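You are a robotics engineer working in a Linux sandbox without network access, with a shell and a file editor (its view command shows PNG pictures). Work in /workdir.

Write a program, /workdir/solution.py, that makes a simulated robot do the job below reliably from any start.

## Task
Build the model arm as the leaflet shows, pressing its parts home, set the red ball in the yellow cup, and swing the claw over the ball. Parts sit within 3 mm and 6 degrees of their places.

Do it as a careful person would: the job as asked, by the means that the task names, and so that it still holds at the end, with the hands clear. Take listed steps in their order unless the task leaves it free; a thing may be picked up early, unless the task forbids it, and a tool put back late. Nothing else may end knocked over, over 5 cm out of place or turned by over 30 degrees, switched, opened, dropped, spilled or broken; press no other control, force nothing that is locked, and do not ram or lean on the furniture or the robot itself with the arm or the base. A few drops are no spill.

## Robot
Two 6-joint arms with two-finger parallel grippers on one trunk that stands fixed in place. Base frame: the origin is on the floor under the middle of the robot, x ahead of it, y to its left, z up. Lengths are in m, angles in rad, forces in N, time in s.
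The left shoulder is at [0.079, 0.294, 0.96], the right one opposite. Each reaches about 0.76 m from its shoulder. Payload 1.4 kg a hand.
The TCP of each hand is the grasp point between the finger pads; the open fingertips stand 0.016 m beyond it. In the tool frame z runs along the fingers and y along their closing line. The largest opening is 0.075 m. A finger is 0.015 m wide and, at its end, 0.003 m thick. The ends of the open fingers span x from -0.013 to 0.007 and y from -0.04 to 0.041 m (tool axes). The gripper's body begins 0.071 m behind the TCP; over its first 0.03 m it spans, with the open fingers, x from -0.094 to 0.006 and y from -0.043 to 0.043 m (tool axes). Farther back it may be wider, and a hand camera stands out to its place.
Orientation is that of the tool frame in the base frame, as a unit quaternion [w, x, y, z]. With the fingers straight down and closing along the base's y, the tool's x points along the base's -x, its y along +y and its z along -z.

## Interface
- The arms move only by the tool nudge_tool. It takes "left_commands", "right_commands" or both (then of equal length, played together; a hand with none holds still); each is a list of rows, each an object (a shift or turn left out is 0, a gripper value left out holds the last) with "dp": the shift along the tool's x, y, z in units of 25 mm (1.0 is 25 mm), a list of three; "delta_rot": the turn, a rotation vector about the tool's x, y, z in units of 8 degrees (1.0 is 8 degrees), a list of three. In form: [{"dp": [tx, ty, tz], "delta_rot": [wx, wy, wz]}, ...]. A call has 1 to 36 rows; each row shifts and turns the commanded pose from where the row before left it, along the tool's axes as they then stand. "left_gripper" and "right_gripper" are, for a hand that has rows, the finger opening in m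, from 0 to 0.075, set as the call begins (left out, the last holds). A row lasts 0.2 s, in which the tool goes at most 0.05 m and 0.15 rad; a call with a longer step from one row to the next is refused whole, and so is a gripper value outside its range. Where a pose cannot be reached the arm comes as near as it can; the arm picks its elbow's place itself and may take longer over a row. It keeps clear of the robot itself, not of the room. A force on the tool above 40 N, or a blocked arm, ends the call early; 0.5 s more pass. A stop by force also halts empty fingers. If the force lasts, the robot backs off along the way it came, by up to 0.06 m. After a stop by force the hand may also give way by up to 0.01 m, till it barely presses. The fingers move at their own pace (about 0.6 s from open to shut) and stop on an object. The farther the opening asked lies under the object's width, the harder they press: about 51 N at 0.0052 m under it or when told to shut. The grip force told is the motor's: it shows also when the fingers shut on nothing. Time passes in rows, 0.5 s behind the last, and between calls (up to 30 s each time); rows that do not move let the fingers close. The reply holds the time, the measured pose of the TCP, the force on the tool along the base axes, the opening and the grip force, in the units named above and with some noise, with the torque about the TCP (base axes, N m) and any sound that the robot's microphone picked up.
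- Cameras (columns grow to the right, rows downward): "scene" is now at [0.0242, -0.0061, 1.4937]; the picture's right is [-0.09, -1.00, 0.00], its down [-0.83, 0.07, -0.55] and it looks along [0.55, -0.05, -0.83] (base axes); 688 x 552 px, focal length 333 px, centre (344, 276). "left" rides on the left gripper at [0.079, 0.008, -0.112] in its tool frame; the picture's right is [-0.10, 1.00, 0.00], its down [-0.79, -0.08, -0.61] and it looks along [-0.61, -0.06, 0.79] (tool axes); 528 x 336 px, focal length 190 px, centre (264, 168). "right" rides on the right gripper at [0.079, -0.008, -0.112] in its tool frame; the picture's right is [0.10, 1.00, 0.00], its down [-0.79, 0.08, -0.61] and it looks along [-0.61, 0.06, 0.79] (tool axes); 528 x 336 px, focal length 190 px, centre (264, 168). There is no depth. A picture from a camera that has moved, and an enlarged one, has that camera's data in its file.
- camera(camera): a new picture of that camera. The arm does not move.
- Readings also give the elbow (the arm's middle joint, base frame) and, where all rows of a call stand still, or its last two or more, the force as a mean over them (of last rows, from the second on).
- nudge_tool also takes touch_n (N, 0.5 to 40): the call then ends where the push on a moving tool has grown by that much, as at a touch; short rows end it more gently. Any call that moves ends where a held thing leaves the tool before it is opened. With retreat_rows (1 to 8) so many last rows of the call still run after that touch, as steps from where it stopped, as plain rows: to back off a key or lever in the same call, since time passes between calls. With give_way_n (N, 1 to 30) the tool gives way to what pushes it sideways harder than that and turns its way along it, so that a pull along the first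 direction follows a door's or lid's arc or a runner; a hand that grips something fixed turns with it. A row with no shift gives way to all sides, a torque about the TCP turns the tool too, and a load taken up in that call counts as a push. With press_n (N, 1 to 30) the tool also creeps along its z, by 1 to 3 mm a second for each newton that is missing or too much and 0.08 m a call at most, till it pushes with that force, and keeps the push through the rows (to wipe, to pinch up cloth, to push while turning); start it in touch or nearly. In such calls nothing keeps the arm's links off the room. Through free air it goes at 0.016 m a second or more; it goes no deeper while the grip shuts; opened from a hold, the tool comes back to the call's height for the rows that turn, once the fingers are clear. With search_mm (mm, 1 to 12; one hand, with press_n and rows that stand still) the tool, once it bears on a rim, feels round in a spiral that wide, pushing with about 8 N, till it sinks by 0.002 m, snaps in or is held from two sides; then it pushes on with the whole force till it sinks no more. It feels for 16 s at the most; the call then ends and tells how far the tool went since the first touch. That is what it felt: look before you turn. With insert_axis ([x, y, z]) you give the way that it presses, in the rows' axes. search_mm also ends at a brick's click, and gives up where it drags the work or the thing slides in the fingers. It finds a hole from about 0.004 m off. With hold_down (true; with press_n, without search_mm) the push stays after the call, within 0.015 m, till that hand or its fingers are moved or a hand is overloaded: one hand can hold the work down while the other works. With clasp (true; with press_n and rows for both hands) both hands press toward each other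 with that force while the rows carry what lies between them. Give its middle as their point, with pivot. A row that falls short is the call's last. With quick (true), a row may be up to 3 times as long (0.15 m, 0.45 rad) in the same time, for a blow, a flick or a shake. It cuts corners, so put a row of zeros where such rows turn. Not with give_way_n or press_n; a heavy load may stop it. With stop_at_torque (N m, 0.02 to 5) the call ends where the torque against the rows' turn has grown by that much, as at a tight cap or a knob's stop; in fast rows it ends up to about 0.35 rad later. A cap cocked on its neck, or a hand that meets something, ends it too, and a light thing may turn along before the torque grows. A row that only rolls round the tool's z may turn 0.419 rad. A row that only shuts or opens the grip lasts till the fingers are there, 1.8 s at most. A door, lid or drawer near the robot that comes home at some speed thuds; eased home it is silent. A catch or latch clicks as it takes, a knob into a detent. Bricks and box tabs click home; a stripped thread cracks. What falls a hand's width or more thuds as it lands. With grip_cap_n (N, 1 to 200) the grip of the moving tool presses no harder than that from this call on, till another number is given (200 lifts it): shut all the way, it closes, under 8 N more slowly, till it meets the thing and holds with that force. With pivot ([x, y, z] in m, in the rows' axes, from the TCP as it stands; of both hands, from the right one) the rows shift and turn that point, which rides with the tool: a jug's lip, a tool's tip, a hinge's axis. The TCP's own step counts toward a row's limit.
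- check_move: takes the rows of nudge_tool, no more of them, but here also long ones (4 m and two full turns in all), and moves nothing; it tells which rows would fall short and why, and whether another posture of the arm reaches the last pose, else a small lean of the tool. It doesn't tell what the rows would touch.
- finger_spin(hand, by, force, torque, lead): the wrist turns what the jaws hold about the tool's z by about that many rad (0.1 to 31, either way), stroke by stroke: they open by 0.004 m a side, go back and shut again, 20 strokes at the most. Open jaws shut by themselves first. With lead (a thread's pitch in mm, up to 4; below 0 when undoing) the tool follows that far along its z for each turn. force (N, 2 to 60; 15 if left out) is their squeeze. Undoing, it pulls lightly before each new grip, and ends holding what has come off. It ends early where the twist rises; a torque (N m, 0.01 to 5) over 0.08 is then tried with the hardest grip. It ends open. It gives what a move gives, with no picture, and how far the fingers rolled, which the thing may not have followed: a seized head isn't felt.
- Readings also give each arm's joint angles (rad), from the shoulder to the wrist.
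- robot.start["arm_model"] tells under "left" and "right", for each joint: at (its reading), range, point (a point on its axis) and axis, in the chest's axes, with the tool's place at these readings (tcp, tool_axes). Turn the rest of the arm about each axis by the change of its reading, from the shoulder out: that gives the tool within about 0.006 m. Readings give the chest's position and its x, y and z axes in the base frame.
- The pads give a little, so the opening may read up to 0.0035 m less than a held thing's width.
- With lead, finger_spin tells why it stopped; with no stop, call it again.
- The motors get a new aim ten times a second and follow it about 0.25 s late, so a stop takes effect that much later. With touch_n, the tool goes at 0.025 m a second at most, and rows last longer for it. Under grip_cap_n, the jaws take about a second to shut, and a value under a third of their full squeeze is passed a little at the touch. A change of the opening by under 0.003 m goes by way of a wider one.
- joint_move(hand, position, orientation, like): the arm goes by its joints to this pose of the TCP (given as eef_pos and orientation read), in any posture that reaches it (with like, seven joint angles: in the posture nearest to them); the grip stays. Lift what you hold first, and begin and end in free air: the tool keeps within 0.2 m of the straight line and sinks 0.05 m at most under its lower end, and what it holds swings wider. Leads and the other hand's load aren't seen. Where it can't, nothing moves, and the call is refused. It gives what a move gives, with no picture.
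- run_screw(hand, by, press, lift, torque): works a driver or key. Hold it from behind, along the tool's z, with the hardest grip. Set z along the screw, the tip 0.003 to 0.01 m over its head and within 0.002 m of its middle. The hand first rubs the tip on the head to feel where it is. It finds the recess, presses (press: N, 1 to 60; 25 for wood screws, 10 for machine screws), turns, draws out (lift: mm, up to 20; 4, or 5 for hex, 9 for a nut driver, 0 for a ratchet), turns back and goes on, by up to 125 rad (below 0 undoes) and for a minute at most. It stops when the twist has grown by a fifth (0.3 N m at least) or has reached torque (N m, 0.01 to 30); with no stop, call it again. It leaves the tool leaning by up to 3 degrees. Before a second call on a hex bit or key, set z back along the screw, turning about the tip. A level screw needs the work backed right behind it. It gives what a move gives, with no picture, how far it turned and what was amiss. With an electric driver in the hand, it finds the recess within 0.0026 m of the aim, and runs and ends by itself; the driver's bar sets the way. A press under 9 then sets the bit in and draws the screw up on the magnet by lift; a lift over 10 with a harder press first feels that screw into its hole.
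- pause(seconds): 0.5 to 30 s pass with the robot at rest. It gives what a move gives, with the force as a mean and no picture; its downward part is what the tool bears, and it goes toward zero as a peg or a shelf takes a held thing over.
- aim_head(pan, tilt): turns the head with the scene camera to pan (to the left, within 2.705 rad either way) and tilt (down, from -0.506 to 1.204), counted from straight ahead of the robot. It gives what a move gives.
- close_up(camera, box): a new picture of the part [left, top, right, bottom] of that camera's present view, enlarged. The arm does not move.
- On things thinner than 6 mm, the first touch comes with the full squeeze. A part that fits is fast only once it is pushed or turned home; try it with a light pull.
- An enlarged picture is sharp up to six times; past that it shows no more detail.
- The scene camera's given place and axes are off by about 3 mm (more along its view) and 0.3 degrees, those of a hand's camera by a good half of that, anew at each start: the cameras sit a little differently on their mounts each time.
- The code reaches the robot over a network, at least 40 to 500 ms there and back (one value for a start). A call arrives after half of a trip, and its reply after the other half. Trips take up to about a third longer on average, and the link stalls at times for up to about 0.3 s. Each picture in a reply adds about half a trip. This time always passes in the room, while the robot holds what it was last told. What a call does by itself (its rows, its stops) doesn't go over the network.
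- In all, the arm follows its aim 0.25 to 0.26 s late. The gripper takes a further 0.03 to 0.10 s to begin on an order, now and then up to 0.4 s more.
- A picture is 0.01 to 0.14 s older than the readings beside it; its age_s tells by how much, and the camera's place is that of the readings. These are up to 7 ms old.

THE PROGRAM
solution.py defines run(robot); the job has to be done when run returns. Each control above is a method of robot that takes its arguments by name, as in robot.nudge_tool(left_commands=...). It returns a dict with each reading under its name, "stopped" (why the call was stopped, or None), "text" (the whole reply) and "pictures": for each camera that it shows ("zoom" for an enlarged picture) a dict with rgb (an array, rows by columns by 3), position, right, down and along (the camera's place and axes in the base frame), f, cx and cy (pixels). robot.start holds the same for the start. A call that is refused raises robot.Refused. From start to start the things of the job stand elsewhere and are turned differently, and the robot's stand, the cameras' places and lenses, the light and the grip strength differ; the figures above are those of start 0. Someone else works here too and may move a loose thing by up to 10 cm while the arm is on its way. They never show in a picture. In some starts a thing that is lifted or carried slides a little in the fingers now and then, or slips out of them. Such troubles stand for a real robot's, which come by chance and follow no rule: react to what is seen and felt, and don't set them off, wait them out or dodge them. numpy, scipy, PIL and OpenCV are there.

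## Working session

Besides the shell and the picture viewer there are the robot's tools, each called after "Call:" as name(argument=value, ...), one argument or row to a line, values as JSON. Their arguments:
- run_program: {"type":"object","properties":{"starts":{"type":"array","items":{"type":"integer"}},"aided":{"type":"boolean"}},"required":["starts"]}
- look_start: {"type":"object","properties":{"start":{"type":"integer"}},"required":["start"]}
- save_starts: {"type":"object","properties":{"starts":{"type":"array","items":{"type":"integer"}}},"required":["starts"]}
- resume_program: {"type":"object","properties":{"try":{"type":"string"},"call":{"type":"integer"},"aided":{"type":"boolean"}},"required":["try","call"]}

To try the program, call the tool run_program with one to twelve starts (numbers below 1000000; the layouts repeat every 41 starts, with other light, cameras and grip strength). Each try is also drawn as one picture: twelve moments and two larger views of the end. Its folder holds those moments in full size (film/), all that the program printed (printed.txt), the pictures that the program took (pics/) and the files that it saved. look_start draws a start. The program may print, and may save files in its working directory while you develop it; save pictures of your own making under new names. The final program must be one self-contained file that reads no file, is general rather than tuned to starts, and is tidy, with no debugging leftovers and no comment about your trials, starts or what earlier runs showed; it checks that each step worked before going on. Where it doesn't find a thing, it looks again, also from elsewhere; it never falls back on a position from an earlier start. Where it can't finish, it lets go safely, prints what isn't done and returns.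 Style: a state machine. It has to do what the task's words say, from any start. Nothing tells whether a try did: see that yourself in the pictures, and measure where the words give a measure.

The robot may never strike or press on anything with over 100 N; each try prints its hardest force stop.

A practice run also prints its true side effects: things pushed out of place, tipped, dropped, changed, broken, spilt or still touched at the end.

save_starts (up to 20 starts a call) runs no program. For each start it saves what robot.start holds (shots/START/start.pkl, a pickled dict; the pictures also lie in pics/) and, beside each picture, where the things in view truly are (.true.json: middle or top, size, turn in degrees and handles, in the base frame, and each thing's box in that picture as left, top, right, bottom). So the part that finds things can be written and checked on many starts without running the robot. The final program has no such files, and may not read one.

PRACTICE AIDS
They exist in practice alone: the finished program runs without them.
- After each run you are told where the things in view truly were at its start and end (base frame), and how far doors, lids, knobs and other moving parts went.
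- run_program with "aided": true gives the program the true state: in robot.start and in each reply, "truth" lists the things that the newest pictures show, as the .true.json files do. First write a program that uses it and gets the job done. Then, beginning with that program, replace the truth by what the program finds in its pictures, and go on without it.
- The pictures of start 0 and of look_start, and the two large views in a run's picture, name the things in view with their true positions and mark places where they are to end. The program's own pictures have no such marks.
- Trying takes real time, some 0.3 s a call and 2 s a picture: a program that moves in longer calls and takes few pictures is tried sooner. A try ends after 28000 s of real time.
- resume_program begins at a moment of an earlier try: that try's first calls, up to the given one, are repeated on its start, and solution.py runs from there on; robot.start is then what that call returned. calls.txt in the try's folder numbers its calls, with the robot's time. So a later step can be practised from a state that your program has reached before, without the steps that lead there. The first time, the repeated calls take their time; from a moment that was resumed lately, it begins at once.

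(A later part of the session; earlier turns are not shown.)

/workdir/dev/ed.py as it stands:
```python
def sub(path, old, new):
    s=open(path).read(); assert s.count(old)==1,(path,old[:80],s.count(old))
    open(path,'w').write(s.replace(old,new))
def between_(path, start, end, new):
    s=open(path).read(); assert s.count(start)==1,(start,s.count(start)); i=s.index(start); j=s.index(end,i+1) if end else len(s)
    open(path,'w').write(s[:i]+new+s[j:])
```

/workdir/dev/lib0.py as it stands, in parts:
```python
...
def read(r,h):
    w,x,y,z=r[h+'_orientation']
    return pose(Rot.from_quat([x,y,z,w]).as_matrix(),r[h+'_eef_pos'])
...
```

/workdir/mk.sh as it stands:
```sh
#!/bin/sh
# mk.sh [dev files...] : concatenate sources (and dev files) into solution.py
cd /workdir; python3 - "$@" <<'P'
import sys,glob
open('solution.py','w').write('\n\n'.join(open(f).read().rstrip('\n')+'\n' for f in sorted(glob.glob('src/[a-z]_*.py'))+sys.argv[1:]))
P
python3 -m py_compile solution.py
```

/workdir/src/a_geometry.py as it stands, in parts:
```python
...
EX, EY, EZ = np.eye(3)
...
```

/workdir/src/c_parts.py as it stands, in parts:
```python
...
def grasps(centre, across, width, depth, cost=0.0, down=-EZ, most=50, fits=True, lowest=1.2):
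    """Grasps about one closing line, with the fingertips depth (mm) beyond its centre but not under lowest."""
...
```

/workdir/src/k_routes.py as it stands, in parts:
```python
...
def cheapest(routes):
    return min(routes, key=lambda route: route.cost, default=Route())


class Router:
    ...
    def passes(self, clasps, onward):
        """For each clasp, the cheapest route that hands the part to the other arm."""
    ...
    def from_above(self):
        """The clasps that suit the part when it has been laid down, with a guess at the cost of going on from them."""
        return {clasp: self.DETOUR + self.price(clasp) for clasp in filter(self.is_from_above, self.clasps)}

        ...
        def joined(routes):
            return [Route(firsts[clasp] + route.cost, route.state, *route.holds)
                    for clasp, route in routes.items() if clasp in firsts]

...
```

```bash
cd /workdir && sed -n 1,760p solution.py
```

```text
import contextlib
import copy
import enum
import itertools

import cv2
import numpy as np
from scipy.spatial import ConvexHull
from scipy.spatial.transform import Rotation

cv2.setNumThreads(1)

MM = 0.001
DEG = np.pi / 180
EX, EY, EZ = np.eye(3)


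# ---------------------------------------------------------------------------------------------
# Poses
# ---------------------------------------------------------------------------------------------

def rot(vector):
    """Rotation matrix of a rotation vector."""
    return cv2.Rodrigues(np.asarray(vector, float))[0]


def rotvec(matrix):
    """Rotation vector of a rotation matrix."""
    skew = np.array([matrix[2, 1] - matrix[1, 2], matrix[0, 2] - matrix[2, 0],
                     matrix[1, 0] - matrix[0, 1]]) / 2
    sine, cosine = np.linalg.norm(skew), (np.trace(matrix) - 1) / 2
    if cosine < -0.99:
        return cv2.Rodrigues(np.ascontiguousarray(matrix))[0].ravel()
    return skew * np.arctan2(sine, cosine) / max(sine, 1e-12)


def pose(place=(0, 0, 0), turn=None):
    T = np.eye(4)
    T[:3, 3] = place
    if turn is not None:
        T[:3, :3] = turn
    return T


def flat_pose(x, y, z, yaw=0.0):
    return pose((x, y, z), rot(EZ * yaw))


def inverse(T):
    return pose(-T[:3, :3].T @ T[:3, 3], T[:3, :3].T)


def apply(T, points):
    return np.asarray(points) @ T[:3, :3].T + T[:3, 3]


def shifted(T, by):
    return pose(by) @ T


def twist(step, centre):
    """The motion that shifts by step[:3] and turns by step[3:] about centre."""
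    turn = rot(step[3:])
    return pose(centre - turn @ centre + step[:3], turn)


def gap(A, B):
    """Shift and turn, in base axes, that lead from pose A to pose B."""
    return np.r_[B[:3, 3] - A[:3, 3], rotvec(B[:3, :3] @ A[:3, :3].T)]


def between(A, B, share):
    step = gap(A, B) * share
    return pose(A[:3, 3] + step[:3], rot(step[3:]) @ A[:3, :3])


def unit(vectors):
    return vectors / np.maximum(np.linalg.norm(vectors, axis=-1, keepdims=True), 1e-12)


def norm(vector):
    return float(np.linalg.norm(vector))


def yaw_of(T):
    return np.arctan2(T[1, 0], T[0, 0])


# ---------------------------------------------------------------------------------------------
# Shapes: convex solids with sampled edges, and flat marks on their faces
# ---------------------------------------------------------------------------------------------

COLOURS = {
    "white": (215, 210, 200), "grey": (90, 88, 85), "slate": (75, 79, 83), "black": (28, 27, 27),
    "silver": (140, 140, 140), "steel": (180, 185, 178), "orange": (215, 95, 30),
    "blue": (35, 55, 125), "green": (35, 115, 50), "yellow": (205, 150, 25), "red": (200, 30, 30),
    "beige": (190, 172, 135), "screen": (145, 165, 125), "dot": (45, 45, 45), "amber": (140, 95, 12),
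}
DESK_COLOUR = (178, 162, 135)
SIDE_VIEW = np.array([EX, EZ, -EY]).T


def ring(x, y, radius, corners=24):
    """Polygon that stands for a circle."""
    angles = np.arange(corners) * 2 * np.pi / corners
    radius = radius * 2 / (1 + np.cos(np.pi / corners))
    return np.c_[x + radius * np.cos(angles), y + radius * np.sin(angles)]


def rectangle(x0, x1, y0, y1):
    return np.array([(x0, y0), (x1, y0), (x1, y1), (x0, y1)], float)


def skin_of(solid):
    """Points along the edges of a solid, each with the radius that it stands for."""
    corners = solid["corners"]
    touches = corners @ solid["normals"].T > solid["offsets"] - solid["fillet"] - 1e-6
    if len(corners) > 16:
        points = corners[::3] if solid["radius"] > 12 * MM else corners[::6]
    else:
        points, step = [corners], np.clip(solid["radius"] / 5, 4 * MM, 12 * MM)
        for i, j in zip(*np.nonzero(np.triu(touches.astype(int) @ touches.T >= 2, 1))):
            points.append(np.linspace(corners[i], corners[j], int(norm(corners[i] - corners[j]) / step) + 2)[1:-1])
        points = np.concatenate(points)
    return np.c_[points, np.full(len(points), solid["fillet"])]


class Shape:
    """A rigid thing. It is described in mm and kept in m."""

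    def __init__(self, spacing=2.0):
        self.spacing = spacing
        self.solids = []
        self.rows = []
        self.ball = 0.0

    def edge(self, start, end, normals, fillet, kind, colour):
        count = int(norm(end - start) / self.spacing + 1.137)
        for share in (np.arange(count) + 0.5) / count:
            self.rows.append(np.r_[(start + share * (end - start)) * MM, unit(end - start), normals[0],
                                   normals[1], fillet * MM, kind, len(self.solids), COLOURS[colour]])

    def solid(self, corners, normals, fillet, colour):
        corners = np.asarray(corners) * MM
        middle = (corners.min(0) + corners.max(0)) / 2
        self.solids.append({
            "normals": normals, "offsets": (corners @ normals.T).max(0) + fillet * MM,
            "middle": middle, "radius": np.linalg.norm(corners - middle, axis=1).max() + fillet * MM,
            "corners": corners, "fillet": fillet * MM, "colour": COLOURS[colour]})

    def hull(self, corners, colour):
        """A solid that hides and blocks, but whose edges are not looked for."""
        normals = np.unique(ConvexHull(corners).equations[:, :3].round(5), axis=0)
        self.solid(corners, normals, 0.0, colour)

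    def prism(self, polygon, low, high, colour, fillet=0.0, axes=np.eye(3), seams=()):
        """A counter-clockwise convex polygon drawn out along the third of the axes.

        The sides named in seams join another solid, and have no edges of their own.
        """
        polygon = np.asarray(polygon, float)
        sides = unit(np.roll(polygon, -1, 0) - polygon)[:, ::-1] * (1, -1)
        before = np.roll(sides, 1, 0)
        polygon = polygon - fillet * (sides + before) / (1 + (sides * before).sum(1))[:, None]
        foot, top = (np.c_[polygon, np.full(len(polygon), z)] @ axes.T
                     for z in (low + fillet, high - fillet))
        sides, up = sides @ axes[:, :2].T, axes[:, 2]
        for i in range(len(polygon)):
            j = (i + 1) % len(polygon)
            if i not in seams:
                self.edge(foot[i], foot[j], (sides[i], -up), fillet, SHARP, colour)
                self.edge(top[i], top[j], (sides[i], up), fillet, SHARP, colour)
            if i not in seams and (i - 1) % len(polygon) not in seams:
                kind = SMOOTH if sides[i] @ sides[i - 1] > 0.85 else SHARP
                self.edge(foot[i], top[i], (sides[i - 1], sides[i]), fillet, kind, colour)
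        normals = np.r_[sides, [up, -up]]
        if fillet >= 1:
            normals = np.r_[normals, unit(np.r_[sides + up, sides - up, sides + np.roll(sides, 1, 0)])]
        self.solid(np.r_[foot, top], normals, fillet, colour)

    def box(self, x0, x1, y0, y1, z0, z1, colour, fillet=0.0):
        self.prism(rectangle(x0, x1, y0, y1), z0, z1, colour, fillet)

    def peg(self, x, y, z, height=10.0, radius=2.5):
        self.prism(ring(x, y, radius, 12), z - 1.5, z + height, "black", 1.5)

    def mark(self, polygon, level, colour, axes=np.eye(3), side=1):
        """A flat mark on a face that looks along (or, with side -1, against) the third axis."""
        corners = np.c_[polygon, np.full(len(polygon), side * level)] @ axes.T
        corners = corners[::side]
        for start, end in zip(corners, np.roll(corners, -1, 0)):
            self.edge(start, end, (side * axes[:, 2],) * 2, 0.0, MARK, colour)

    def side_marks(self, places, level, radius=2.5, colour="black"):
        for (x, z), side in itertools.product(places, (1, -1)):
            self.mark(ring(x, z, radius, 10), level, colour, SIDE_VIEW, side)

    def done(self):
        self.edges = np.array(self.rows).reshape(-1, 18)
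        corners = np.concatenate([solid["corners"] for solid in self.solids])
        self.middle = (corners.min(0) + corners.max(0)) / 2
        self.radius = max(norm(s["middle"] - self.middle) + s["radius"] for s in self.solids)
        for solid in self.solids:
            solid["skin"] = skin_of(solid)
        self.skin = np.concatenate([solid["skin"] for solid in self.solids])
        return self

    def resting(self, up):
        """The pose with the given direction up, on the plane z = 0 and with the middle over the origin."""
        up = unit(np.array(up, float))
        turn = rot(unit(np.cross(up + 1e-9 * EX, EZ)) * np.arccos(up[2]))
        return pose(-turn @ self.middle * (1, 1, 0) - EZ * (self.skin[:, :3] @ up - self.skin[:, 3]).min(), turn)

    def cast(self, origin, rays):
        """Distance to the first hit of each unit ray from origin, and the solid that it hits."""
        depth, which = np.full(len(rays), np.inf), np.full(len(rays), -1)
        for index, solid in enumerate(self.solids):
            towards = solid["middle"] - origin
            near = np.flatnonzero(towards @ towards - (rays @ towards) ** 2 < solid["radius"] ** 2)
            if not len(near):
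                continue
            slope = rays[near] @ solid["normals"].T
            reach = (solid["offsets"] - solid["normals"] @ origin) / np.where(slope == 0, 1e-12, slope)
            enter = np.where(slope < 0, reach, 0).max(1)
            hit = (enter < np.where(slope >= 0, reach, np.inf).min(1)) & (enter < depth[near])
            depth[near[hit]], which[near[hit]] = enter[hit], index
        return depth, which

    def distance(self, points):
        """Lower bound of the distance from each point to the shape, below zero inside."""
        return np.min([(points @ s["normals"].T - s["offsets"]).max(1) for s in self.solids], axis=0)

    def contour(self, eye):
        """The edge samples that can show from eye: rows of the table, points and outward normals."""
        table = self.edges
        if self.ball:
            sight = unit(eye - self.middle)
            across = unit(np.cross(sight, (0.3, 0.5, 0.1)))
            circle = ring(0, 0, 1, 60) @ np.array([across, np.cross(sight, across)])
            sine = self.ball / norm(eye - self.middle)
            out = unit(circle) * np.sqrt(1 - sine ** 2) + sight * sine
            table = np.zeros((60, 18))
            table[:, 12:14], table[:, 15:] = (self.ball, SMOOTH), self.solids[0]["colour"]
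            return table, self.middle + self.ball * out, out, np.ones(60, bool)
        sight = unit(eye - table[:, :3])
        first, second = (table[:, 6:9] * sight).sum(1), (table[:, 9:12] * sight).sum(1)
        rim = (first > 0) != (second > 0)
        keep = rim | ((np.minimum(first, second) > 0.12) & (table[:, 13] != SMOOTH))
        keep &= 1 - (table[:, 3:6] * sight).sum(1) ** 2 > (0.6 * (np.arange(len(keep)) * 0.618 % 1)) ** 2
        table, sight, rim = table[keep], sight[keep], rim[keep]
        mean = unit(table[:, 6:9] + table[:, 9:12])
        out = unit(np.cross(table[:, 3:6], sight))
        out *= np.where(rim & ((out * mean).sum(1) < 0), -1, 1)[:, None]
        return table, table[:, :3] + table[:, 12:13] * np.where(rim[:, None], out, mean), out, rim


SHARP, SMOOTH, MARK = 0, 1, 2


class Body:
    """A shape at a pose."""

    def __init__(self, name, shape, T=None):
        self.name, self.shape, self.T = name, shape, T

    @property
    def middle(self):
        return apply(self.T, self.shape.middle)

    def at(self, T):
        return Body(self.name, self.shape, T)


def skin(body):
    return apply(body.T, body.shape.skin[:, :3])


# ---------------------------------------------------------------------------------------------
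# The kit. Each part has its origin under the middle of its holes, and x along the boom.
# ---------------------------------------------------------------------------------------------

FLAT_VIEW = np.array([EY, EZ, EX]).T
JAW_OUTSIDE = [(9, 14.6), (25.6, 8.1), (36.8, -9.6), (36.1, -31.4), (22.7, -50.6)]
JAW_INSIDE = [(9, 2.1), (19.4, -1.9), (26.2, -13.7), (27.4, -29.8), (18.6, -49)]


def motor(hub):
    shape = Shape()
    shape.box(-30, 30, -14, 14, 0, 15.3, "grey", 1.2)
    shape.box(-29, 29, -13.5, 13.5, 14.3, 32, "white", 3.7)
    shape.prism(ring(15, 18, 11.5), -15, 15, hub, 0.3, SIDE_VIEW)
    shape.side_marks([(15, 18)], 15, 3, "dot")
    shape.side_marks([(x, 6.8) for x in (-23, -15, -7)], 14)
    for x in (-11, 11) if hub == "orange" else ():
        shape.peg(x, 0, 32)
    return shape.done()


def controller():
    shape = Shape()
    shape.box(-24, 24, -38, 38, 0, 16.1, "grey", 1.2)
    shape.box(-24, 24, -38, 38, 16.1, 32, "white", 2.8)
    shape.mark(rectangle(-17.8, 17.8, 3.5, 29.7), 32, "grey")
    shape.mark(rectangle(-4.8, 4.8, -13.8, -4.2), 32, "orange")
    shape.mark(rectangle(-4.8, 4.8, -23.8, -18.9), 32, "grey")
    shape.mark([(8.8, -13.8), (16.9, -9), (8.8, -4.2)], 32, "silver")
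    shape.mark([(-8.8, -4.2), (-16.9, -9), (-8.8, -13.8)], 32, "silver")
    return shape.done()


def strut():
    shape = Shape()
    shape.box(-24, 24, -12, 12, 0, 13, "grey", 1)
    shape.box(9, 41, -11, 11, 67.5, 75, "silver", 1)
    shape.prism([(-21.5, 10), (0.3, 10), (36.7, 68), (14.7, 68)], -10, 10, "white", 0, SIDE_VIEW)
    shape.side_marks([(-4.1 + 5.05 * i, 20.2 + 8.1 * i) for i in range(6)], 10)
    shape.peg(17, 0, 75)
    shape.peg(33, 0, 75)
    return shape.done()


def boom():
    shape = Shape()
    shape.box(-66, 122, -10, 10, 0, 16, "white", 0.6)
    shape.box(122, 148, -22, 22, 0, 16, "orange", 0.8)
    shape.side_marks([(x, 8) for x in range(-58, 120, 10) if abs(x) > 13], 10)
    shape.peg(-50, 0, 16, 28)
    shape.peg(8.3, 0, 16)
    shape.peg(32.3, 0, 16)
    for x, y in itertools.product((129.3, 141.3), (-13, 13)):
        shape.peg(x, y, 16, radius=2.25)
    return shape.done()


def cup():
    shape = Shape()
    shape.prism(ring(0, 0, 20, 36), 0, 20, "yellow", 0.5)
    shape.mark(ring(0, 0, 15, 36), 20, "amber")
    return shape.done()


def weight():
    shape = Shape()
    shape.prism(ring(0, 0, 15, 36), 0, 11, "steel", 0.5)
    shape.mark(ring(0, 0, 4, 16), 11, "grey")
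    return shape.done()


def jaw():
    shape = Shape()
    shape.box(-12, 12, -9, 9, 0, 16, "silver", 0.8)
    for x in (-6, 6):
        shape.mark(ring(x, 0, 2.8, 12), 0, "dot", side=-1)
    for i in range(4):
        shape.prism([JAW_OUTSIDE[i], JAW_INSIDE[i], JAW_INSIDE[i + 1], JAW_OUTSIDE[i + 1]], -6, 6,
                    "silver", 0, FLAT_VIEW, (0, 2) if i < 3 else (0,))
    return shape.done()


def sphere(height, radius, colour):
    shape = Shape()
    shape.ball = radius * MM
    shape.solid([(0, 0, height)], unit(np.array([p for p in itertools.product((-1, -0.4, 0, 0.4, 1), repeat=3)
                                                 if np.abs(p).max() == 1])), radius, colour)
    return shape.done()


def base():
    shape = Shape(3)
    shape.hull(list(itertools.product((-140, 140), (-70, 70), (0, 2))), "black")
    shape.box(-150, 150, -80, 80, 2, 16, "slate", 1.5)
    for x, y in itertools.product(range(-140, 141, 10), (-74.5, 74.5)):
        shape.mark(ring(x, y, 2, 8), 16, "black")
    for x, y in ((-119, 24), (-119, -24), (8, -50), (48, -50)):
        shape.peg(x, y, 16)
    shape.peg(115.3, 0, 16, 7.6, 4.8)
< truncated lines 377-481 >
... side * unit(np.array(across, float))
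        z = rot(y * tilt * DEG) @ down
        x = np.cross(y, z)
        tip = np.array(centre) + z * depth
        tip[2] = max(tip[2], lowest + max(4.5 * x[2], -7 * x[2])) if down[2] == -1 else tip[2]
        place = (tip - 16 * z + x) * MM
        found.append(Grasp(pose(place, np.array([x, y, z]).T), width * MM, cost + (tilt / 35) ** 2, fits))
    return found


def one_sided(found):
    """A round part has no need of the same grasps from its other side."""
    return found[:len(found) // 2]


def from_below(centre, across, width, depth):
    """Grasps for a part that has fallen on its back."""
    return grasps(centre, across, width, depth, 1.5, EZ, 40, False)


def from_sides(centres, across, width, depth, way=EY):
    """Grasps for a part that has fallen on a side, so that way or its opposite points down."""
    return [grasp for centre in centres for side in (1, -1)
            for grasp in grasps(centre, across, width, depth, 1.5, side * way, 40, False)]


def motor_grasps():
    return (grasps((-4, 0, 17), EY, 27, 12) + grasps((0, 0, 14), EX, 60, 9, 1.0)
            + grasps((-20, 0, 17), EY, 27, 9, 1.0, fits=False) + grasps((15, 0, 18), EY, 30, 9, 1.0)
            + from_below((-8, 0, 8), EY, 28, 7) + from_sides([(x, 0, 16) for x in (-22, 0, 22)], EZ, 32, 6))


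def controller_grasps():
    return (grasps((0, 0, 18), EX, 48, 13) + grasps((0, 21, 18), EX, 48, 11, 0.8)
            + grasps((0, -21, 18), EX, 48, 11, 0.8) + from_below((0, 12, 10), EX, 48, 8)
            + from_sides([(0, y, 16) for y in (-22, 22)], EZ, 32, 2, EX))


def boom_grasps():
    return (grasps((0, 0, 9), EY, 20, 6, lowest=3.5) + grasps((45, 0, 9), EY, 20, 6, fits=False)
            + grasps((95, 0, 9), EY, 20, 6, 0.7, fits=False) + grasps((-32, 0, 9), EY, 20, 6, 1.2, fits=False)
            + from_sides([(x, 0, 8) for x in (60, 95)], EZ, 16, 7))


def strut_grasps():
    return (grasps((5, 0, 35), EY, 20, 12) + grasps((25, 0, 71), EX, 32, 5, 1.5, fits=False)
            + grasps((25, 0, 70), EY, 22, 10, 0.5, fits=False) + from_sides([(0, 0, 6.5)], EX, 48, 6)
            + from_sides([(1.5, 0, 29), (12.5, 0, 47)], (58, 0, -36.4), 18.6, 6))


def on_rim(height, depth):
    """Grasps across the faces of a round part that stands on its rim."""
    return [grasp for side in (1, -1) for grasp in grasps((0, 0, height / 2), EZ, height, depth, 1.5, side * EX, 0, False)]


def jaw_grasps(shape):
    """By the block or the back of the hook from outside, and across either for a jaw that lies on its side."""
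    found = grasps((0, -1, 9.5), EX, 24, 6, most=60, lowest=3)
    for side in (1, -1):
        found += grasps((0, -1, 8), EZ, 16, -3, 1.0, side * EX, 44, False)
    for i in (1, 2, 3):
        outside, inside = (np.c_[[0, 0], edge[i:i + 2]] for edge in (JAW_OUTSIDE, JAW_INSIDE))
        middle = (outside.mean(0) + inside.mean(0)) / 2
        outward = np.cross(EX, unit(outside[1] - outside[0] + inside[1] - inside[0]))
        found += grasps(middle, EX, 12, 6, 2.5, -outward, 50, i == 1) if i < 3 else []
        for side in (1, -1):
            swivels = [grasps(middle, rot(EX * swivel * DEG) @ outward, 12, 6.5 - i, (0.0, 0.3, 1.2)[i - 1],
                              side * EX, 50, False) for swivel in range(-15, 16, 3)]
            for alike in zip(*swivels):
                grasp = min(alike, key=lambda grasp: np.ptp(grasp.pinched(shape)))
                span = grasp.pinched(shape)
                grasp.T, grasp.width, grasp.play = grasp.T @ pose(EY * span.mean()), np.ptp(span), 5.0
                found += [grasp] if grasp.width < 15 * MM else []
    return found


class Kind:
    """A sort of part: its shape, its grasps, the turns that leave it the same, and the ways it can rest.

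    It may be laid down in the first of these ways, as many as steady says.
    """

    def __init__(self, shape, holds=(), turns=1, ups=(EZ,), steady=1):
        self.shape, self.holds, self.steady = shape, [grasp for grasp in holds if grasp.is_sure(shape)], steady
        self.rests = [shape.resting(up) for up in ups]
        self.turns = [flat_pose(0, 0, 0, 2 * np.pi * i / turns) for i in range(turns)]
        self.outlines, self.pairs = {}, {}


FALLEN_MOTOR = [EZ, EY, -EY, (0.25, 0, 1), (-0.25, 0, 1), (0, 0.25, 1), (0, -0.25, 1), -EZ]
LYING_JAW = [(-1, -0.2, 0.01), (1, -0.2, 0.01), (0, -0.84, -0.55), (0, 0.86, 0.51)]
LEANING_JAW = [(side, y, z) for side in (-1, 1) for y, z in ((0.15, 0), (0, 0.4), (0, -0.4), (0.7, 0.3), (-0.6, -0.2))]
KINDS = {
    "base": Kind(base()), "turntable": Kind(turntable()), "leaflet": Kind(leaflet()), "board": Kind(board()),
    "ball": Kind(sphere(26, 26, "red"), one_sided(grasps((0, 0, 26), EY, 52, 11)), 18),
    "cup": Kind(cup(), one_sided(grasps((0, 0, 11), EY, 40, 8)) + one_sided(from_below((0, 0, 9), EY, 40, 6))
                + on_rim(20, 4), 18, [EZ, -EZ, EX]),
    "controller": Kind(controller(), controller_grasps(), 1, [EZ, -EZ, EX, -EX]),
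    "boom": Kind(boom(), boom_grasps(), 1, [EZ, (0.06, 1, 0), (0.06, -1, 0)]),
    "strut": Kind(strut(), strut_grasps(), 1, [EZ, EY, -EY]),
    "orange": Kind(motor("orange"), motor_grasps(), 1, FALLEN_MOTOR[:-1]),
    "blue": Kind(motor("blue"), motor_grasps(), 1, FALLEN_MOTOR),
    "green": Kind(motor("green"), motor_grasps(), 1, FALLEN_MOTOR),
    "weight": Kind(weight(), one_sided(grasps((0, 0, 6), EY, 30, 4.5))
                   + one_sided(grasps((0, 0, 8), EY, 30, 3, 2.0)) + on_rim(11, 2), 18, [EZ, EX]),
    "jaw": Kind(jaw(), jaw_grasps(jaw()), 1, LYING_JAW + LEANING_JAW, 2),
}
BOOM_PUSHES = [grasp for x in (100, 82) for lean in np.array([0, 18, -18, 32, -32, 44, -44]) * DEG
               for grasp in grasps((x, 0, 8), rot(EX * lean) @ EY, 20 * np.cos(lean) + 16 * abs(np.sin(lean)),
                                   5 + 10 * abs(lean), (lean / 0.6) ** 2, rot(EX * lean) @ -EZ, 44)]
STAND = with_stand(Shape())
STAND_SEATS = [flat_pose(152 * MM, 49 * MM, 53 * MM), flat_pose(152 * MM, 23 * MM, 53 * MM, np.pi)]


class Step:
    """A part's place in the model: the thing that carries it and its pose there (mm, degrees).

    It goes down its pegs by travel, pressed with force at most. Some parts snap home, the others just sit.
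    """

    def __init__(self, name, kind, parent, x, y, z, yaw=0, travel=10, force=14.0, snaps=True):
        self.name, self.kind, self.parent, self.force, self.snaps = name, kind, parent, force, snaps
        self.seat, self.travel = flat_pose(x * MM, y * MM, z * MM, yaw * DEG), travel * MM


TURNTABLE_AXIS = flat_pose(-45 * MM, 0, 27.8 * MM)
STEPS = [
    Step("cup", "cup", "base", 115.3, 0, 16, travel=9),
    Step("blue motor", "blue", "base", 28, -50, 16),
    Step("controller", "controller", "base", -119, 0, 16),
    Step("orange motor", "orange", "turntable", 0, 0, 0),
    Step("strut", "strut", "orange motor", 0, 0, 32),
    Step("boom", "boom", "strut", 25, 0, 75),
    Step("lower counterweight", "weight", "boom", -50, 0, 16.3, travel=27.7, force=4.0, snaps=False),
    Step("upper counterweight", "weight", "boom", -50, 0, 27.4, travel=16.6, force=4.0, snaps=False),
    Step("green motor", "green", "boom", 20.3, 0, 16),
    Step("left jaw", "jaw", "boom", 135.3, 13, 16, force=6.0, snaps=False),
    Step("right jaw", "jaw", "boom", 135.3, -13, 16, 180, force=6.0, snaps=False),
    Step("ball", "ball", "cup", 0, 0, 15.2, travel=5, force=2.0, snaps=False),
]


# ---------------------------------------------------------------------------------------------
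# Vision: matching the edges of shapes with the edges in a picture
# ---------------------------------------------------------------------------------------------

class View:
    """A picture with its camera; T is the camera's pose."""

    def __init__(self, picture):
        self.rgb = np.asarray(picture["rgb"], np.uint8)
        axes = np.array([picture["right"], picture["down"], picture["along"]], float).T
        left, _, right = np.linalg.svd(axes)
        self.T = pose(picture["position"], left @ right)
        self.f = picture["f"]
        self.centre = np.array([picture["cx"], picture["cy"]]) - 0.5
        self.size = np.array(self.rgb.shape[1::-1])

    @property
    def eye(self):
        return self.T[:3, 3]

    def project(self, points):
        local = (points - self.eye) @ self.T[:3, :3]
        return self.centre + self.f * local[..., :2] / np.maximum(local[..., 2:], 1e-3)

    def rays(self, pixels):
        flat = (pixels - self.centre) / self.f
        return unit(np.concatenate([flat, np.ones_like(flat[..., :1])], -1)) @ self.T[:3, :3].T

    def on_plane(self, pixels, height):
        rays = self.rays(np.asarray(pixels, float))
        return self.eye + rays * (height - self.eye[2]) / np.minimum(rays[..., 2:], -1e-3)

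    def inside(self, pixels, margin=0):
        return ((pixels >= margin) & (pixels <= self.size - 1 - margin)).all(-1)

    def sample(self, pixels):
        """Colours at a two-dimensional array of pixels."""
        return cv2.remap(self.rgb, pixels.astype(np.float32), None, cv2.INTER_LINEAR,
                         borderMode=cv2.BORDER_REPLICATE).astype(np.float32)

    def cast(self, bodies, pixels):
        """Distance, colour and index of the body that each pixel should show."""
        rays = self.rays(pixels)
        depth, owner = np.full(len(rays), np.inf), np.full(len(rays), -1)
        colour = np.tile(np.array(DESK_COLOUR, float), (len(rays), 1))
        for index, body in enumerate(bodies):
            towards = body.middle - self.eye
            near = np.flatnonzero(towards @ towards - (rays @ towards) ** 2 < body.shape.radius ** 2)
            if len(near):
                reach, which = body.shape.cast(apply(inverse(body.T), self.eye), rays[near] @ body.T[:3, :3])
                hit = reach < depth[near]
                depth[near[hit]], owner[near[hit]] = reach[hit], index
                colour[near[hit]] = np.array([s["colour"] for s in body.shape.solids])[which[hit]]
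        return depth, colour, owner


class Outline:
    """The visible edge samples of some bodies, with the change of colour expected across each."""

    def __init__(self, view, bodies, others=(), most=900, clip=True):
        parts = []
        for index, body in enumerate(bodies):
            table, points, out, rim = body.shape.contour(apply(inverse(body.T), view.eye))
            parts.append(np.c_[apply(body.T, points), out @ body.T[:3, :3].T, rim, table[:, 12:],
                               np.full(len(rim), index), np.arange(len(rim))])
        rows = np.concatenate(parts)
        ahead = (rows[:, :3] - view.eye) @ view.T[:3, 2] > 0.03
        rows = rows[ahead & (view.inside(view.project(rows[:, :3]), 3) | (not clip))]
        if len(rows) > 2 * most:
            rows = rows[np.random.default_rng(0).permutation(len(rows))[:2 * most]]
        points, out, rim, mark = rows[:, :3], rows[:, 3:6], rows[:, 6] > 0, rows[:, 8] == MARK
        pixels = view.project(points)
        normals = unit(view.project(points + 1e-4 * out) - pixels)
        reach = np.linalg.norm(points - view.eye, axis=1)
        aside = np.clip(0.9 * MM * view.f / reach, 1.5, 4)[:, None] * normals
        depth, colour, owner = view.cast(list(bodies) + list(others), np.r_[pixels - aside, pixels + aside])
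        depth, colour, owner = depth.reshape(2, -1), colour.reshape(2, -1, 3), owner.reshape(2, -1)
        slack = np.choose(rows[:, 8].astype(int), [3.5 * MM + 2 * rows[:, 7], 9 * MM + rows[:, 7], 6 * MM])
        seen = (depth[1] > reach - slack) & (rim | (depth[0] > reach - slack)) & (owner[0] == rows[:, 13])
        seen &= mark | (colour[0] == rows[:, 10:13]).all(1)
        seen &= ~mark | ((owner[1] == rows[:, 13]) & (colour[0] == colour[1]).all(1)
                         & (np.abs(depth.mean(0) - reach) < 0.7 * MM))
        change = np.log(colour[1] + 20) - np.log(rows[:, 10:13] + 20)
        size = np.linalg.norm(change, axis=1)
        flush = (size == 0) & (np.abs(depth[1] - reach) < slack)
        seen &= ~(flush & (rim | (rows[:, 7] > 2 * MM)))
        self.points, self.out, self.pixels, self.normals = points[seen], out[seen], pixels[seen], normals[seen]
        self.body, self.row = rows[seen, 13].astype(int), rows[seen, 14].astype(int)
        shiny = (rows[:, 10:13] == COLOURS["steel"]).all(1) | (colour[1] == COLOURS["steel"]).all(1)
        self.signed = ((size > 0.62) & ~shiny)[seen]
        self.change = unit(change[seen])
        self.weight = np.where(mark, 1.0, np.where(flush, 0.3, np.where(size > 0.62, 0.7, 0.4)))[seen]

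    def __len__(self):
        return len(self.points)

    def candidates(self, view, reach):
        """Offsets and strengths of the best three edges on a short line across each sample."""
        steps = np.arange(-reach - 2, reach + 3)
        line = self.pixels[:, None] + steps[None, :, None] * self.normals[:, None]
        along = self.normals[:, None, ::-1] * (1, -1)
        profile = (view.sample(line - along) + view.sample(line) + view.sample(line + along)) / 3
        slope = profile[:, 2:] - profile[:, :-2]
        slope[:, 1:-1] = 0.25 * slope[:, :-2] + 0.5 * slope[:, 1:-1] + 0.25 * slope[:, 2:]
        score = np.where(self.signed[:, None], np.einsum("ijk,ik->ij", slope, self.change),
                         np.linalg.norm(slope, axis=2))
        before, here, after = score[:, :-2], score[:, 1:-1], score[:, 2:]
        contrast = here / (profile[:, 2:-2].mean(2) + 30)
        strength = np.where((here >= before) & (here > after), np.clip((contrast - 0.04) / 0.16, 0, 1), 0)
        offset = steps[2:-2] + np.clip((after - before) / (4 * here - 2 * before - 2 * after + 1e-6), -1, 1)
        best = np.argsort(-strength * np.abs(contrast), axis=1)[:, :3]
        return np.take_along_axis(offset, best, 1), np.take_along_axis(strength, best, 1)

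    def jacobian(self, view, centre):
        """Pixels that each sample moves along its normal for a twist about centre."""
        local = (self.points - view.eye) @ view.T[:3, :3]
        pull = np.c_[self.normals, -(self.normals * local[:, :2]).sum(1) / local[:, 2]]
        pull = (pull * view.f / local[:, 2:]) @ view.T[:3, :3].T
        return np.c_[pull, np.cross(self.points - centre, pull)]


def spread(shift, turn, axes=np.eye(3)):
    """Information matrix of a pose known to shift (mm) and turn (degrees) along the given axes."""
    sigma = np.r_[np.broadcast_to(shift, 3) * MM, np.broadcast_to(turn, 3) * DEG]
    both = np.kron(np.eye(2), axes)
    return both @ np.diag(sigma ** -2.0) @ both.T


class Fit:
    """The motion that lays bodies onto their pictures, and how well they then match."""

    EDGE_NOISE = 2.0

    def __init__(self, views, bodies, others, centre, prior, reaches=(8, 4, 3), start=np.zeros(6)):
        self.step, self.centre = np.array(start, float), centre
        self.match, self.count, self.information = 0.0, 0, prior
        self.matches = np.zeros(len(bodies))
        for reach in reaches:
```

```bash
cd /workdir && sed -n 2690,2740p solution.py
```

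```text
        return routes

    def costs_of(self, routes):
        return {clasp: route.cost + self.price(clasp) for clasp, route in routes.items() if not clasp[1].taken}

    def is_from_above(self, clasp):
        return any((rest @ clasp[1].T)[2, 2] < -0.75 for rest in self.kind.rests[:self.kind.steady])

    def from_above(self):
        """The clasps that suit the part when it has been laid down, with a guess at the cost of going on from them."""
        return {clasp: self.DETOUR + self.price(clasp) for clasp in filter(self.is_from_above, self.clasps)}

    def onward(self, firsts):
        """The cheapest route from any of some clasps, each with the cost of getting it."""
        def joined(routes):
            return [Route(firsts[clasp] + route.cost, route.state, *route.holds)
                    for clasp, route in routes.items() if clasp in firsts]

        mounts = self.mounts(firsts)
        best = cheapest(joined(mounts))
        floor = min(firsts.values(), default=np.inf)
        if best.cost > floor + self.STAGING + 1:
            mounts = self.costs_of({**mounts, **self.mounts(clasp for clasp in self.clasps if clasp not in firsts)})
            best = cheapest([best, self.staged(firsts, mounts)])
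            if best.cost > floor + self.PASSING + 5 and mounts:
                best = cheapest([best] + joined(self.passes(firsts, mounts)))
            if best.cost > floor + self.STAGING + self.PASSING + 6 and mounts:
                best = cheapest([best, self.staged(firsts, self.costs_of(self.passes(self.from_above(), mounts)))])
            if not best.state and mounts:
                best = cheapest(joined(self.passes(itertools.filterfalse(self.is_from_above, firsts), self.from_above())))
        return best

    def aside(self, firsts):
        """The route that lays the part where it can best be fetched when its turn comes."""
        mounts = self.costs_of(self.mounts(self.clasps))
        costs = self.from_above()
        if self.part.name == "jaw":
            costs.update(self.costs_of(self.passes(costs, mounts)))
        return self.staged(firsts, {**costs, **mounts})

    def picks(self):
        """For each clasp that can take the part where it lies, the hold."""
        return self.holds(self.clasps, self.part.T, TAKING[self.bold])

    def from_rest(self, picks, plan):
        """The route that begins with picking the part up."""
        best = plan({clasp: hold.cost + self.price(clasp) for clasp, hold in picks.items()})
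        if not best.state:
            return best
        return Route(best.cost, State.PICK, picks[best.holds[0].arm, best.holds[0].grasp])
```

```bash
cd /workdir && python3 - <<'P'
exec(open('dev/ed.py').read())
sub('src/c_parts.py','''    return [grasp for side in (1, -1) for grasp in grasps((0, 0, height / 2), EZ, height, depth, 1.5, side * EX, 0, False)]
''','''    return [grasp for side in (1, -1)
            for grasp in grasps((0, 0, height / 2), EZ, height, depth, 1.5, side * EX, 0, False)]
''')
sub('src/k_routes.py','''                best = cheapest(joined(self.passes(itertools.filterfalse(self.is_from_above, firsts), self.from_above())))
''','''                awkward = itertools.filterfalse(self.is_from_above, firsts)
                best = cheapest(joined(self.passes(awkward, self.from_above())))
''')
P
./mk.sh && python3 dev/lint.py; head -5 src/a_geometry.py; sed -n '/^class State/,$p' solution.py | head -30; cat src/l_job.py
```

```text
unused def examine 2908
unused def stage 2951
unused def hand_over 2955
unused def verify 2976
unused def recover 2986
unused def give_up 2997
import contextlib
import copy
import enum
import itertools

class State(enum.Enum):
    (BEGIN, SURVEY, EXAMINE, SEARCH, CHOOSE, PICK, STAGE, HAND_OVER, MOUNT, INSPECT, SWING, VERIFY, RECOVER, GIVE_UP,
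     DONE) = range(15)


class Route:
    """What is to be done next with a part: the state, the holds that it needs, and the cost of all the way."""

    def __init__(self, cost=np.inf, state=None, *holds, angle=None):
        self.cost, self.state, self.holds, self.angle = cost, state, holds, angle


def cheapest(routes):
    return min(routes, key=lambda route: route.cost, default=Route())


class Router:
    """Plans for one part and one seat. A clasp is a pair of an arm and a grasp."""

    STAGING, PASSING, DETOUR = 3.0, 4.0, 15.0

    def __init__(self, world, arms, part, step, misgivings, bold=False):
        self.world, self.arms, self.part, self.step, self.misgivings = world, arms, part, step, misgivings
        self.bold = bold
        self.kind, self.scene = KINDS[part.name], world.scene(without=part)
        self.clasps = list(itertools.product(arms, self.kind.holds))

    def holds(self, clasps, T, manner, rise=12 * MM):
        found = {clasp: best_hold(*clasp, self.kind, T, self.scene, manner, rise) for clasp in clasps}
        return {clasp: hold for clasp, hold in found.items() if hold}
# ---------------------------------------------------------------------------------------------
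# The job, as a state machine
# ---------------------------------------------------------------------------------------------

class Job:
    """Each state is a method that does its work and gives the next state."""

    MOST_TROUBLES, MOST_MOVES = 8, 24

    def __init__(self, robot):
        self.robot, self.world = robot, World()
        self.hands = [Hand(robot, side, self.world) for side in ("left", "right")]
        for hand, partner in zip(self.hands, self.hands[::-1]):
            hand.partner = partner
        self.part, self.route, self.step = None, None, None
        self.misgivings, self.troubles, self.moves, self.searches, self.sought = {}, 0, 0, 0, []

    def run(self):
        state = State.BEGIN
        while state is not State.DONE:
            try:
                state = getattr(self, state.name.lower())()
            except (Trouble, self.robot.Refused) as trouble:
                print(f"Trouble: {trouble}.")
                self.troubles += 1
                state = State.RECOVER if self.troubles <= self.MOST_TROUBLES else State.GIVE_UP

    def hand_for(self, hold):
        hold.arm.partner.park()
        return hold.arm

    def look_at_desk(self):
        for hand in self.hands:
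            hand.park()
        view = View(self.robot.camera(camera="scene")["pictures"]["scene"])
        views = [View(self.robot.close_up(camera="scene", box=box.tolist())["pictures"]["zoom"])
                 for box in tiles(view, DESK, self.world.floor)]
        Finder(views, self.world, DESK).survey()

    def missing_parts(self):
        return [name for name in self.world.missing() if KINDS[name].holds]

    def begin(self):
        for hand in self.hands:
            hand.jump(PARKED)
            hand.parked = True
        self.robot.aim_head(pan=-0.04, tilt=0.98)
        return State.SURVEY

    def survey(self):
        self.look_at_desk()
        if self.part in self.world.loose and self.part.middle[2] < self.world.floor + 0.055:
            return State.EXAMINE
        return State.SEARCH if set(self.missing_parts()) - set(self.sought) else State.CHOOSE

    def look_over(self, spot, reach):
        hand = min((hand for hand in self.hands if not hand.load), key=lambda hand: norm(hand.chain.points[0] - spot))
        hand.look_over(np.r_[spot[:2], self.world.floor], (1.2, -1.2, 0.0)[self.searches % 3], reach)

    def examine(self):
        """Forget how the part that gave trouble was taken to lie, and find it anew from close by."""
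        part, self.part = self.part, None
        self.world.loose.remove(part)
        for _ in range(2):
            if part.name in self.missing_parts():
                self.look_over(part.middle, 0.09)
                self.searches += 1
        if part.name not in self.missing_parts():
            return State.CHOOSE
        self.world.refuted.append(part.middle)
        return State.SURVEY

    def search(self):
        """Look for missing parts with the hands: over the board, over the base and beyond their ends."""
        plates, self.sought = [body.middle for body in self.world.bodies() if body.name in PLATES], self.missing_parts()
        middle, along = np.mean(plates, axis=0), unit(plates[0] - plates[-1] + 1e-6 * EY)
        for way_along in (0.06, 0.28, -0.16, -0.38, 0.5):
            if self.missing_parts():
                self.look_over(middle + way_along * along, 0.17)
        self.searches += 1
        return State.CHOOSE

    def choose(self):
        world, self.moves, self.part = self.world, self.moves + 1, None
        if self.moves > self.MOST_MOVES:
            return State.GIVE_UP
        if not world.to_do():
            self.route = swing_route(world, self.hands, 0.0, self.misgivings)
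            return State.SWING if abs(world.swing()) > SWING_SLACK else State.VERIFY
        self.step = world.to_do()[0]
        if not any(body.name == self.step.kind for body in world.loose + world.carried):
            self.sought, world.refuted, world.least_score = [], [], 0.4
            raise Trouble(f"the {self.step.name} is not to be found")
        self.part, self.route = next_route(world, self.hands, self.misgivings)
        if not self.route.state:
            raise Trouble(f"there is no way to bring the {self.step.name} to its place")
        return self.route.state

    def pick(self):
        self.hand_for(*self.route.holds).pick(self.part, *self.route.holds)
        return State.CHOOSE

    def stage(self):
        self.hand_for(*self.route.holds).lay_down(*self.route.holds)
        return State.CHOOSE

    def hand_over(self):
        give, take = self.route.holds
        self.hand_for(give).partner.take_over(give, take)
        return State.CHOOSE

    def mount(self):
        self.hand_for(*self.route.holds).fit_part(self.step, *self.route.holds)
        return State.INSPECT

    def inspect(self):
        self.route.holds[0].arm.inspect(self.step)
        print(f"The {self.step.name} is in place.")
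        self.misgivings, self.troubles, self.moves, self.world.least_score = {}, 0, 0, 0.5
        return State.CHOOSE

    def swing(self):
        if not self.route.state:
            raise Trouble("there is no way to swing the claw")
        self.hand_for(self.route.holds[0]).push_boom(self.route.holds[0], self.route.angle)
        return State.CHOOSE

    def verify(self):
        """With the hands clear, see from the head that all is in place and that the claw is over the ball."""
        self.look_at_desk()
        if self.world.to_do() or abs(self.world.swing()) > 2 * SWING_SLACK:
            return State.CHOOSE
        print(f"The model is built, and the claw stands {abs(self.world.swing()) / DEG:.1f} degrees off the cup.")
        for name in self.world.unseen:
            print(f"Not confirmed: the {name} does not show on its seat.")
        return State.DONE

    def recover(self):
        for hold in self.route.holds if self.route else ():
            grasp = hold.arm.grasp if hold.grasp.taken else hold.grasp
            for key in ((hold.arm, grasp), (hold.arm, grasp.width)):
                self.misgivings[key] = self.misgivings.get(key, 0) + 1.0
            hold.arm.failures += 1
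        self.route = None
        for hand in self.hands:
            hand.withdraw()
        return State.SURVEY

    def give_up(self):
        """Put down what is held, draw the hands back and tell what is left."""
        for hand in self.hands:
            with contextlib.suppress(Trouble, self.robot.Refused):
                hand.withdraw()
            for looking in (True, False, False):
                with contextlib.suppress(Trouble, self.robot.Refused):
                    if hand.load:
                        router = Router(self.world, self.hands, hand.load, self.step, {})
                        for hold in router.from_hand(hand, router.anywhere).holds:
                            hand.lay_down(hold, looking)
            with contextlib.suppress(Trouble, self.robot.Refused):
                hand.park()
        print("Not done: " + ", ".join([step.name for step in self.world.to_do()] + ["swinging the claw"]) + ".")
        return State.DONE


def run(robot):
    Job(robot).run()
```

```bash
cd /workdir && python3 - <<'P'
p='src/a_geometry.py'
s=open(p).read()
doc='''"""Builds the model arm as its leaflet shows, sets the ball in the cup and swings the claw over the ball.

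The parts are found by matching the edges of their shapes with the pictures. Each is picked up, regrasped where
its seat calls for it, brought over its pegs by sight, pressed home and looked at again. The class Job at the end
of this file is the state machine that orders this work.
"""

'''
open(p,'w').write(doc+s)
P
./mk.sh && python3 dev/lint.py; rm -rf bak/src033; cp -r src bak/src033; grep -n "print(\|open(\|trace\|#" solution.py | grep -v "# ---" | head -60
```

```text
unused def examine 2915
unused def stage 2958
unused def hand_over 2962
unused def verify 2983
unused def recover 2993
unused def give_up 3004
26:# Poses
38:    sine, cosine = np.linalg.norm(skew), (np.trace(matrix) - 1) / 2
97:# Shapes: convex solids with sampled edges, and flat marks on their faces
286:# The kit. Each part has its origin under the middle of its holes, and x along the boom.
632:# Vision: matching the edges of shapes with the edges in a picture
955:# Kinematics of one arm: turn, shoulder, elbow, wrist pitch, wrist yaw, roll
1060:# One arm: soft joints with friction, whose true angles differ from their readings
1335:# What is known of the desk
1427:# Finding things on the desk
1759:# Planning: clearance, grasps and ways through the air
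1997:# What a hand can do
2065:        margin += 2 * np.sqrt(np.trace(self.scatter(middle)[:3, :3]))
2504:# Routes of a part to its seat: straight there, by a free spot, or from hand to hand
2857:# The job, as a state machine
2879:                print(f"Trouble: {trouble}.")
2973:        print(f"The {self.step.name} is in place.")
2988:        print(f"The model is built, and the claw stands {abs(self.world.swing()) / DEG:.1f} degrees off the cup.")
2990:            print(f"Not confirmed: the {name} does not show on its seat.")
3017:        print("Not done: " + ", ".join([step.name for step in self.world.to_do()] + ["swinging the claw"]) + ".")
```

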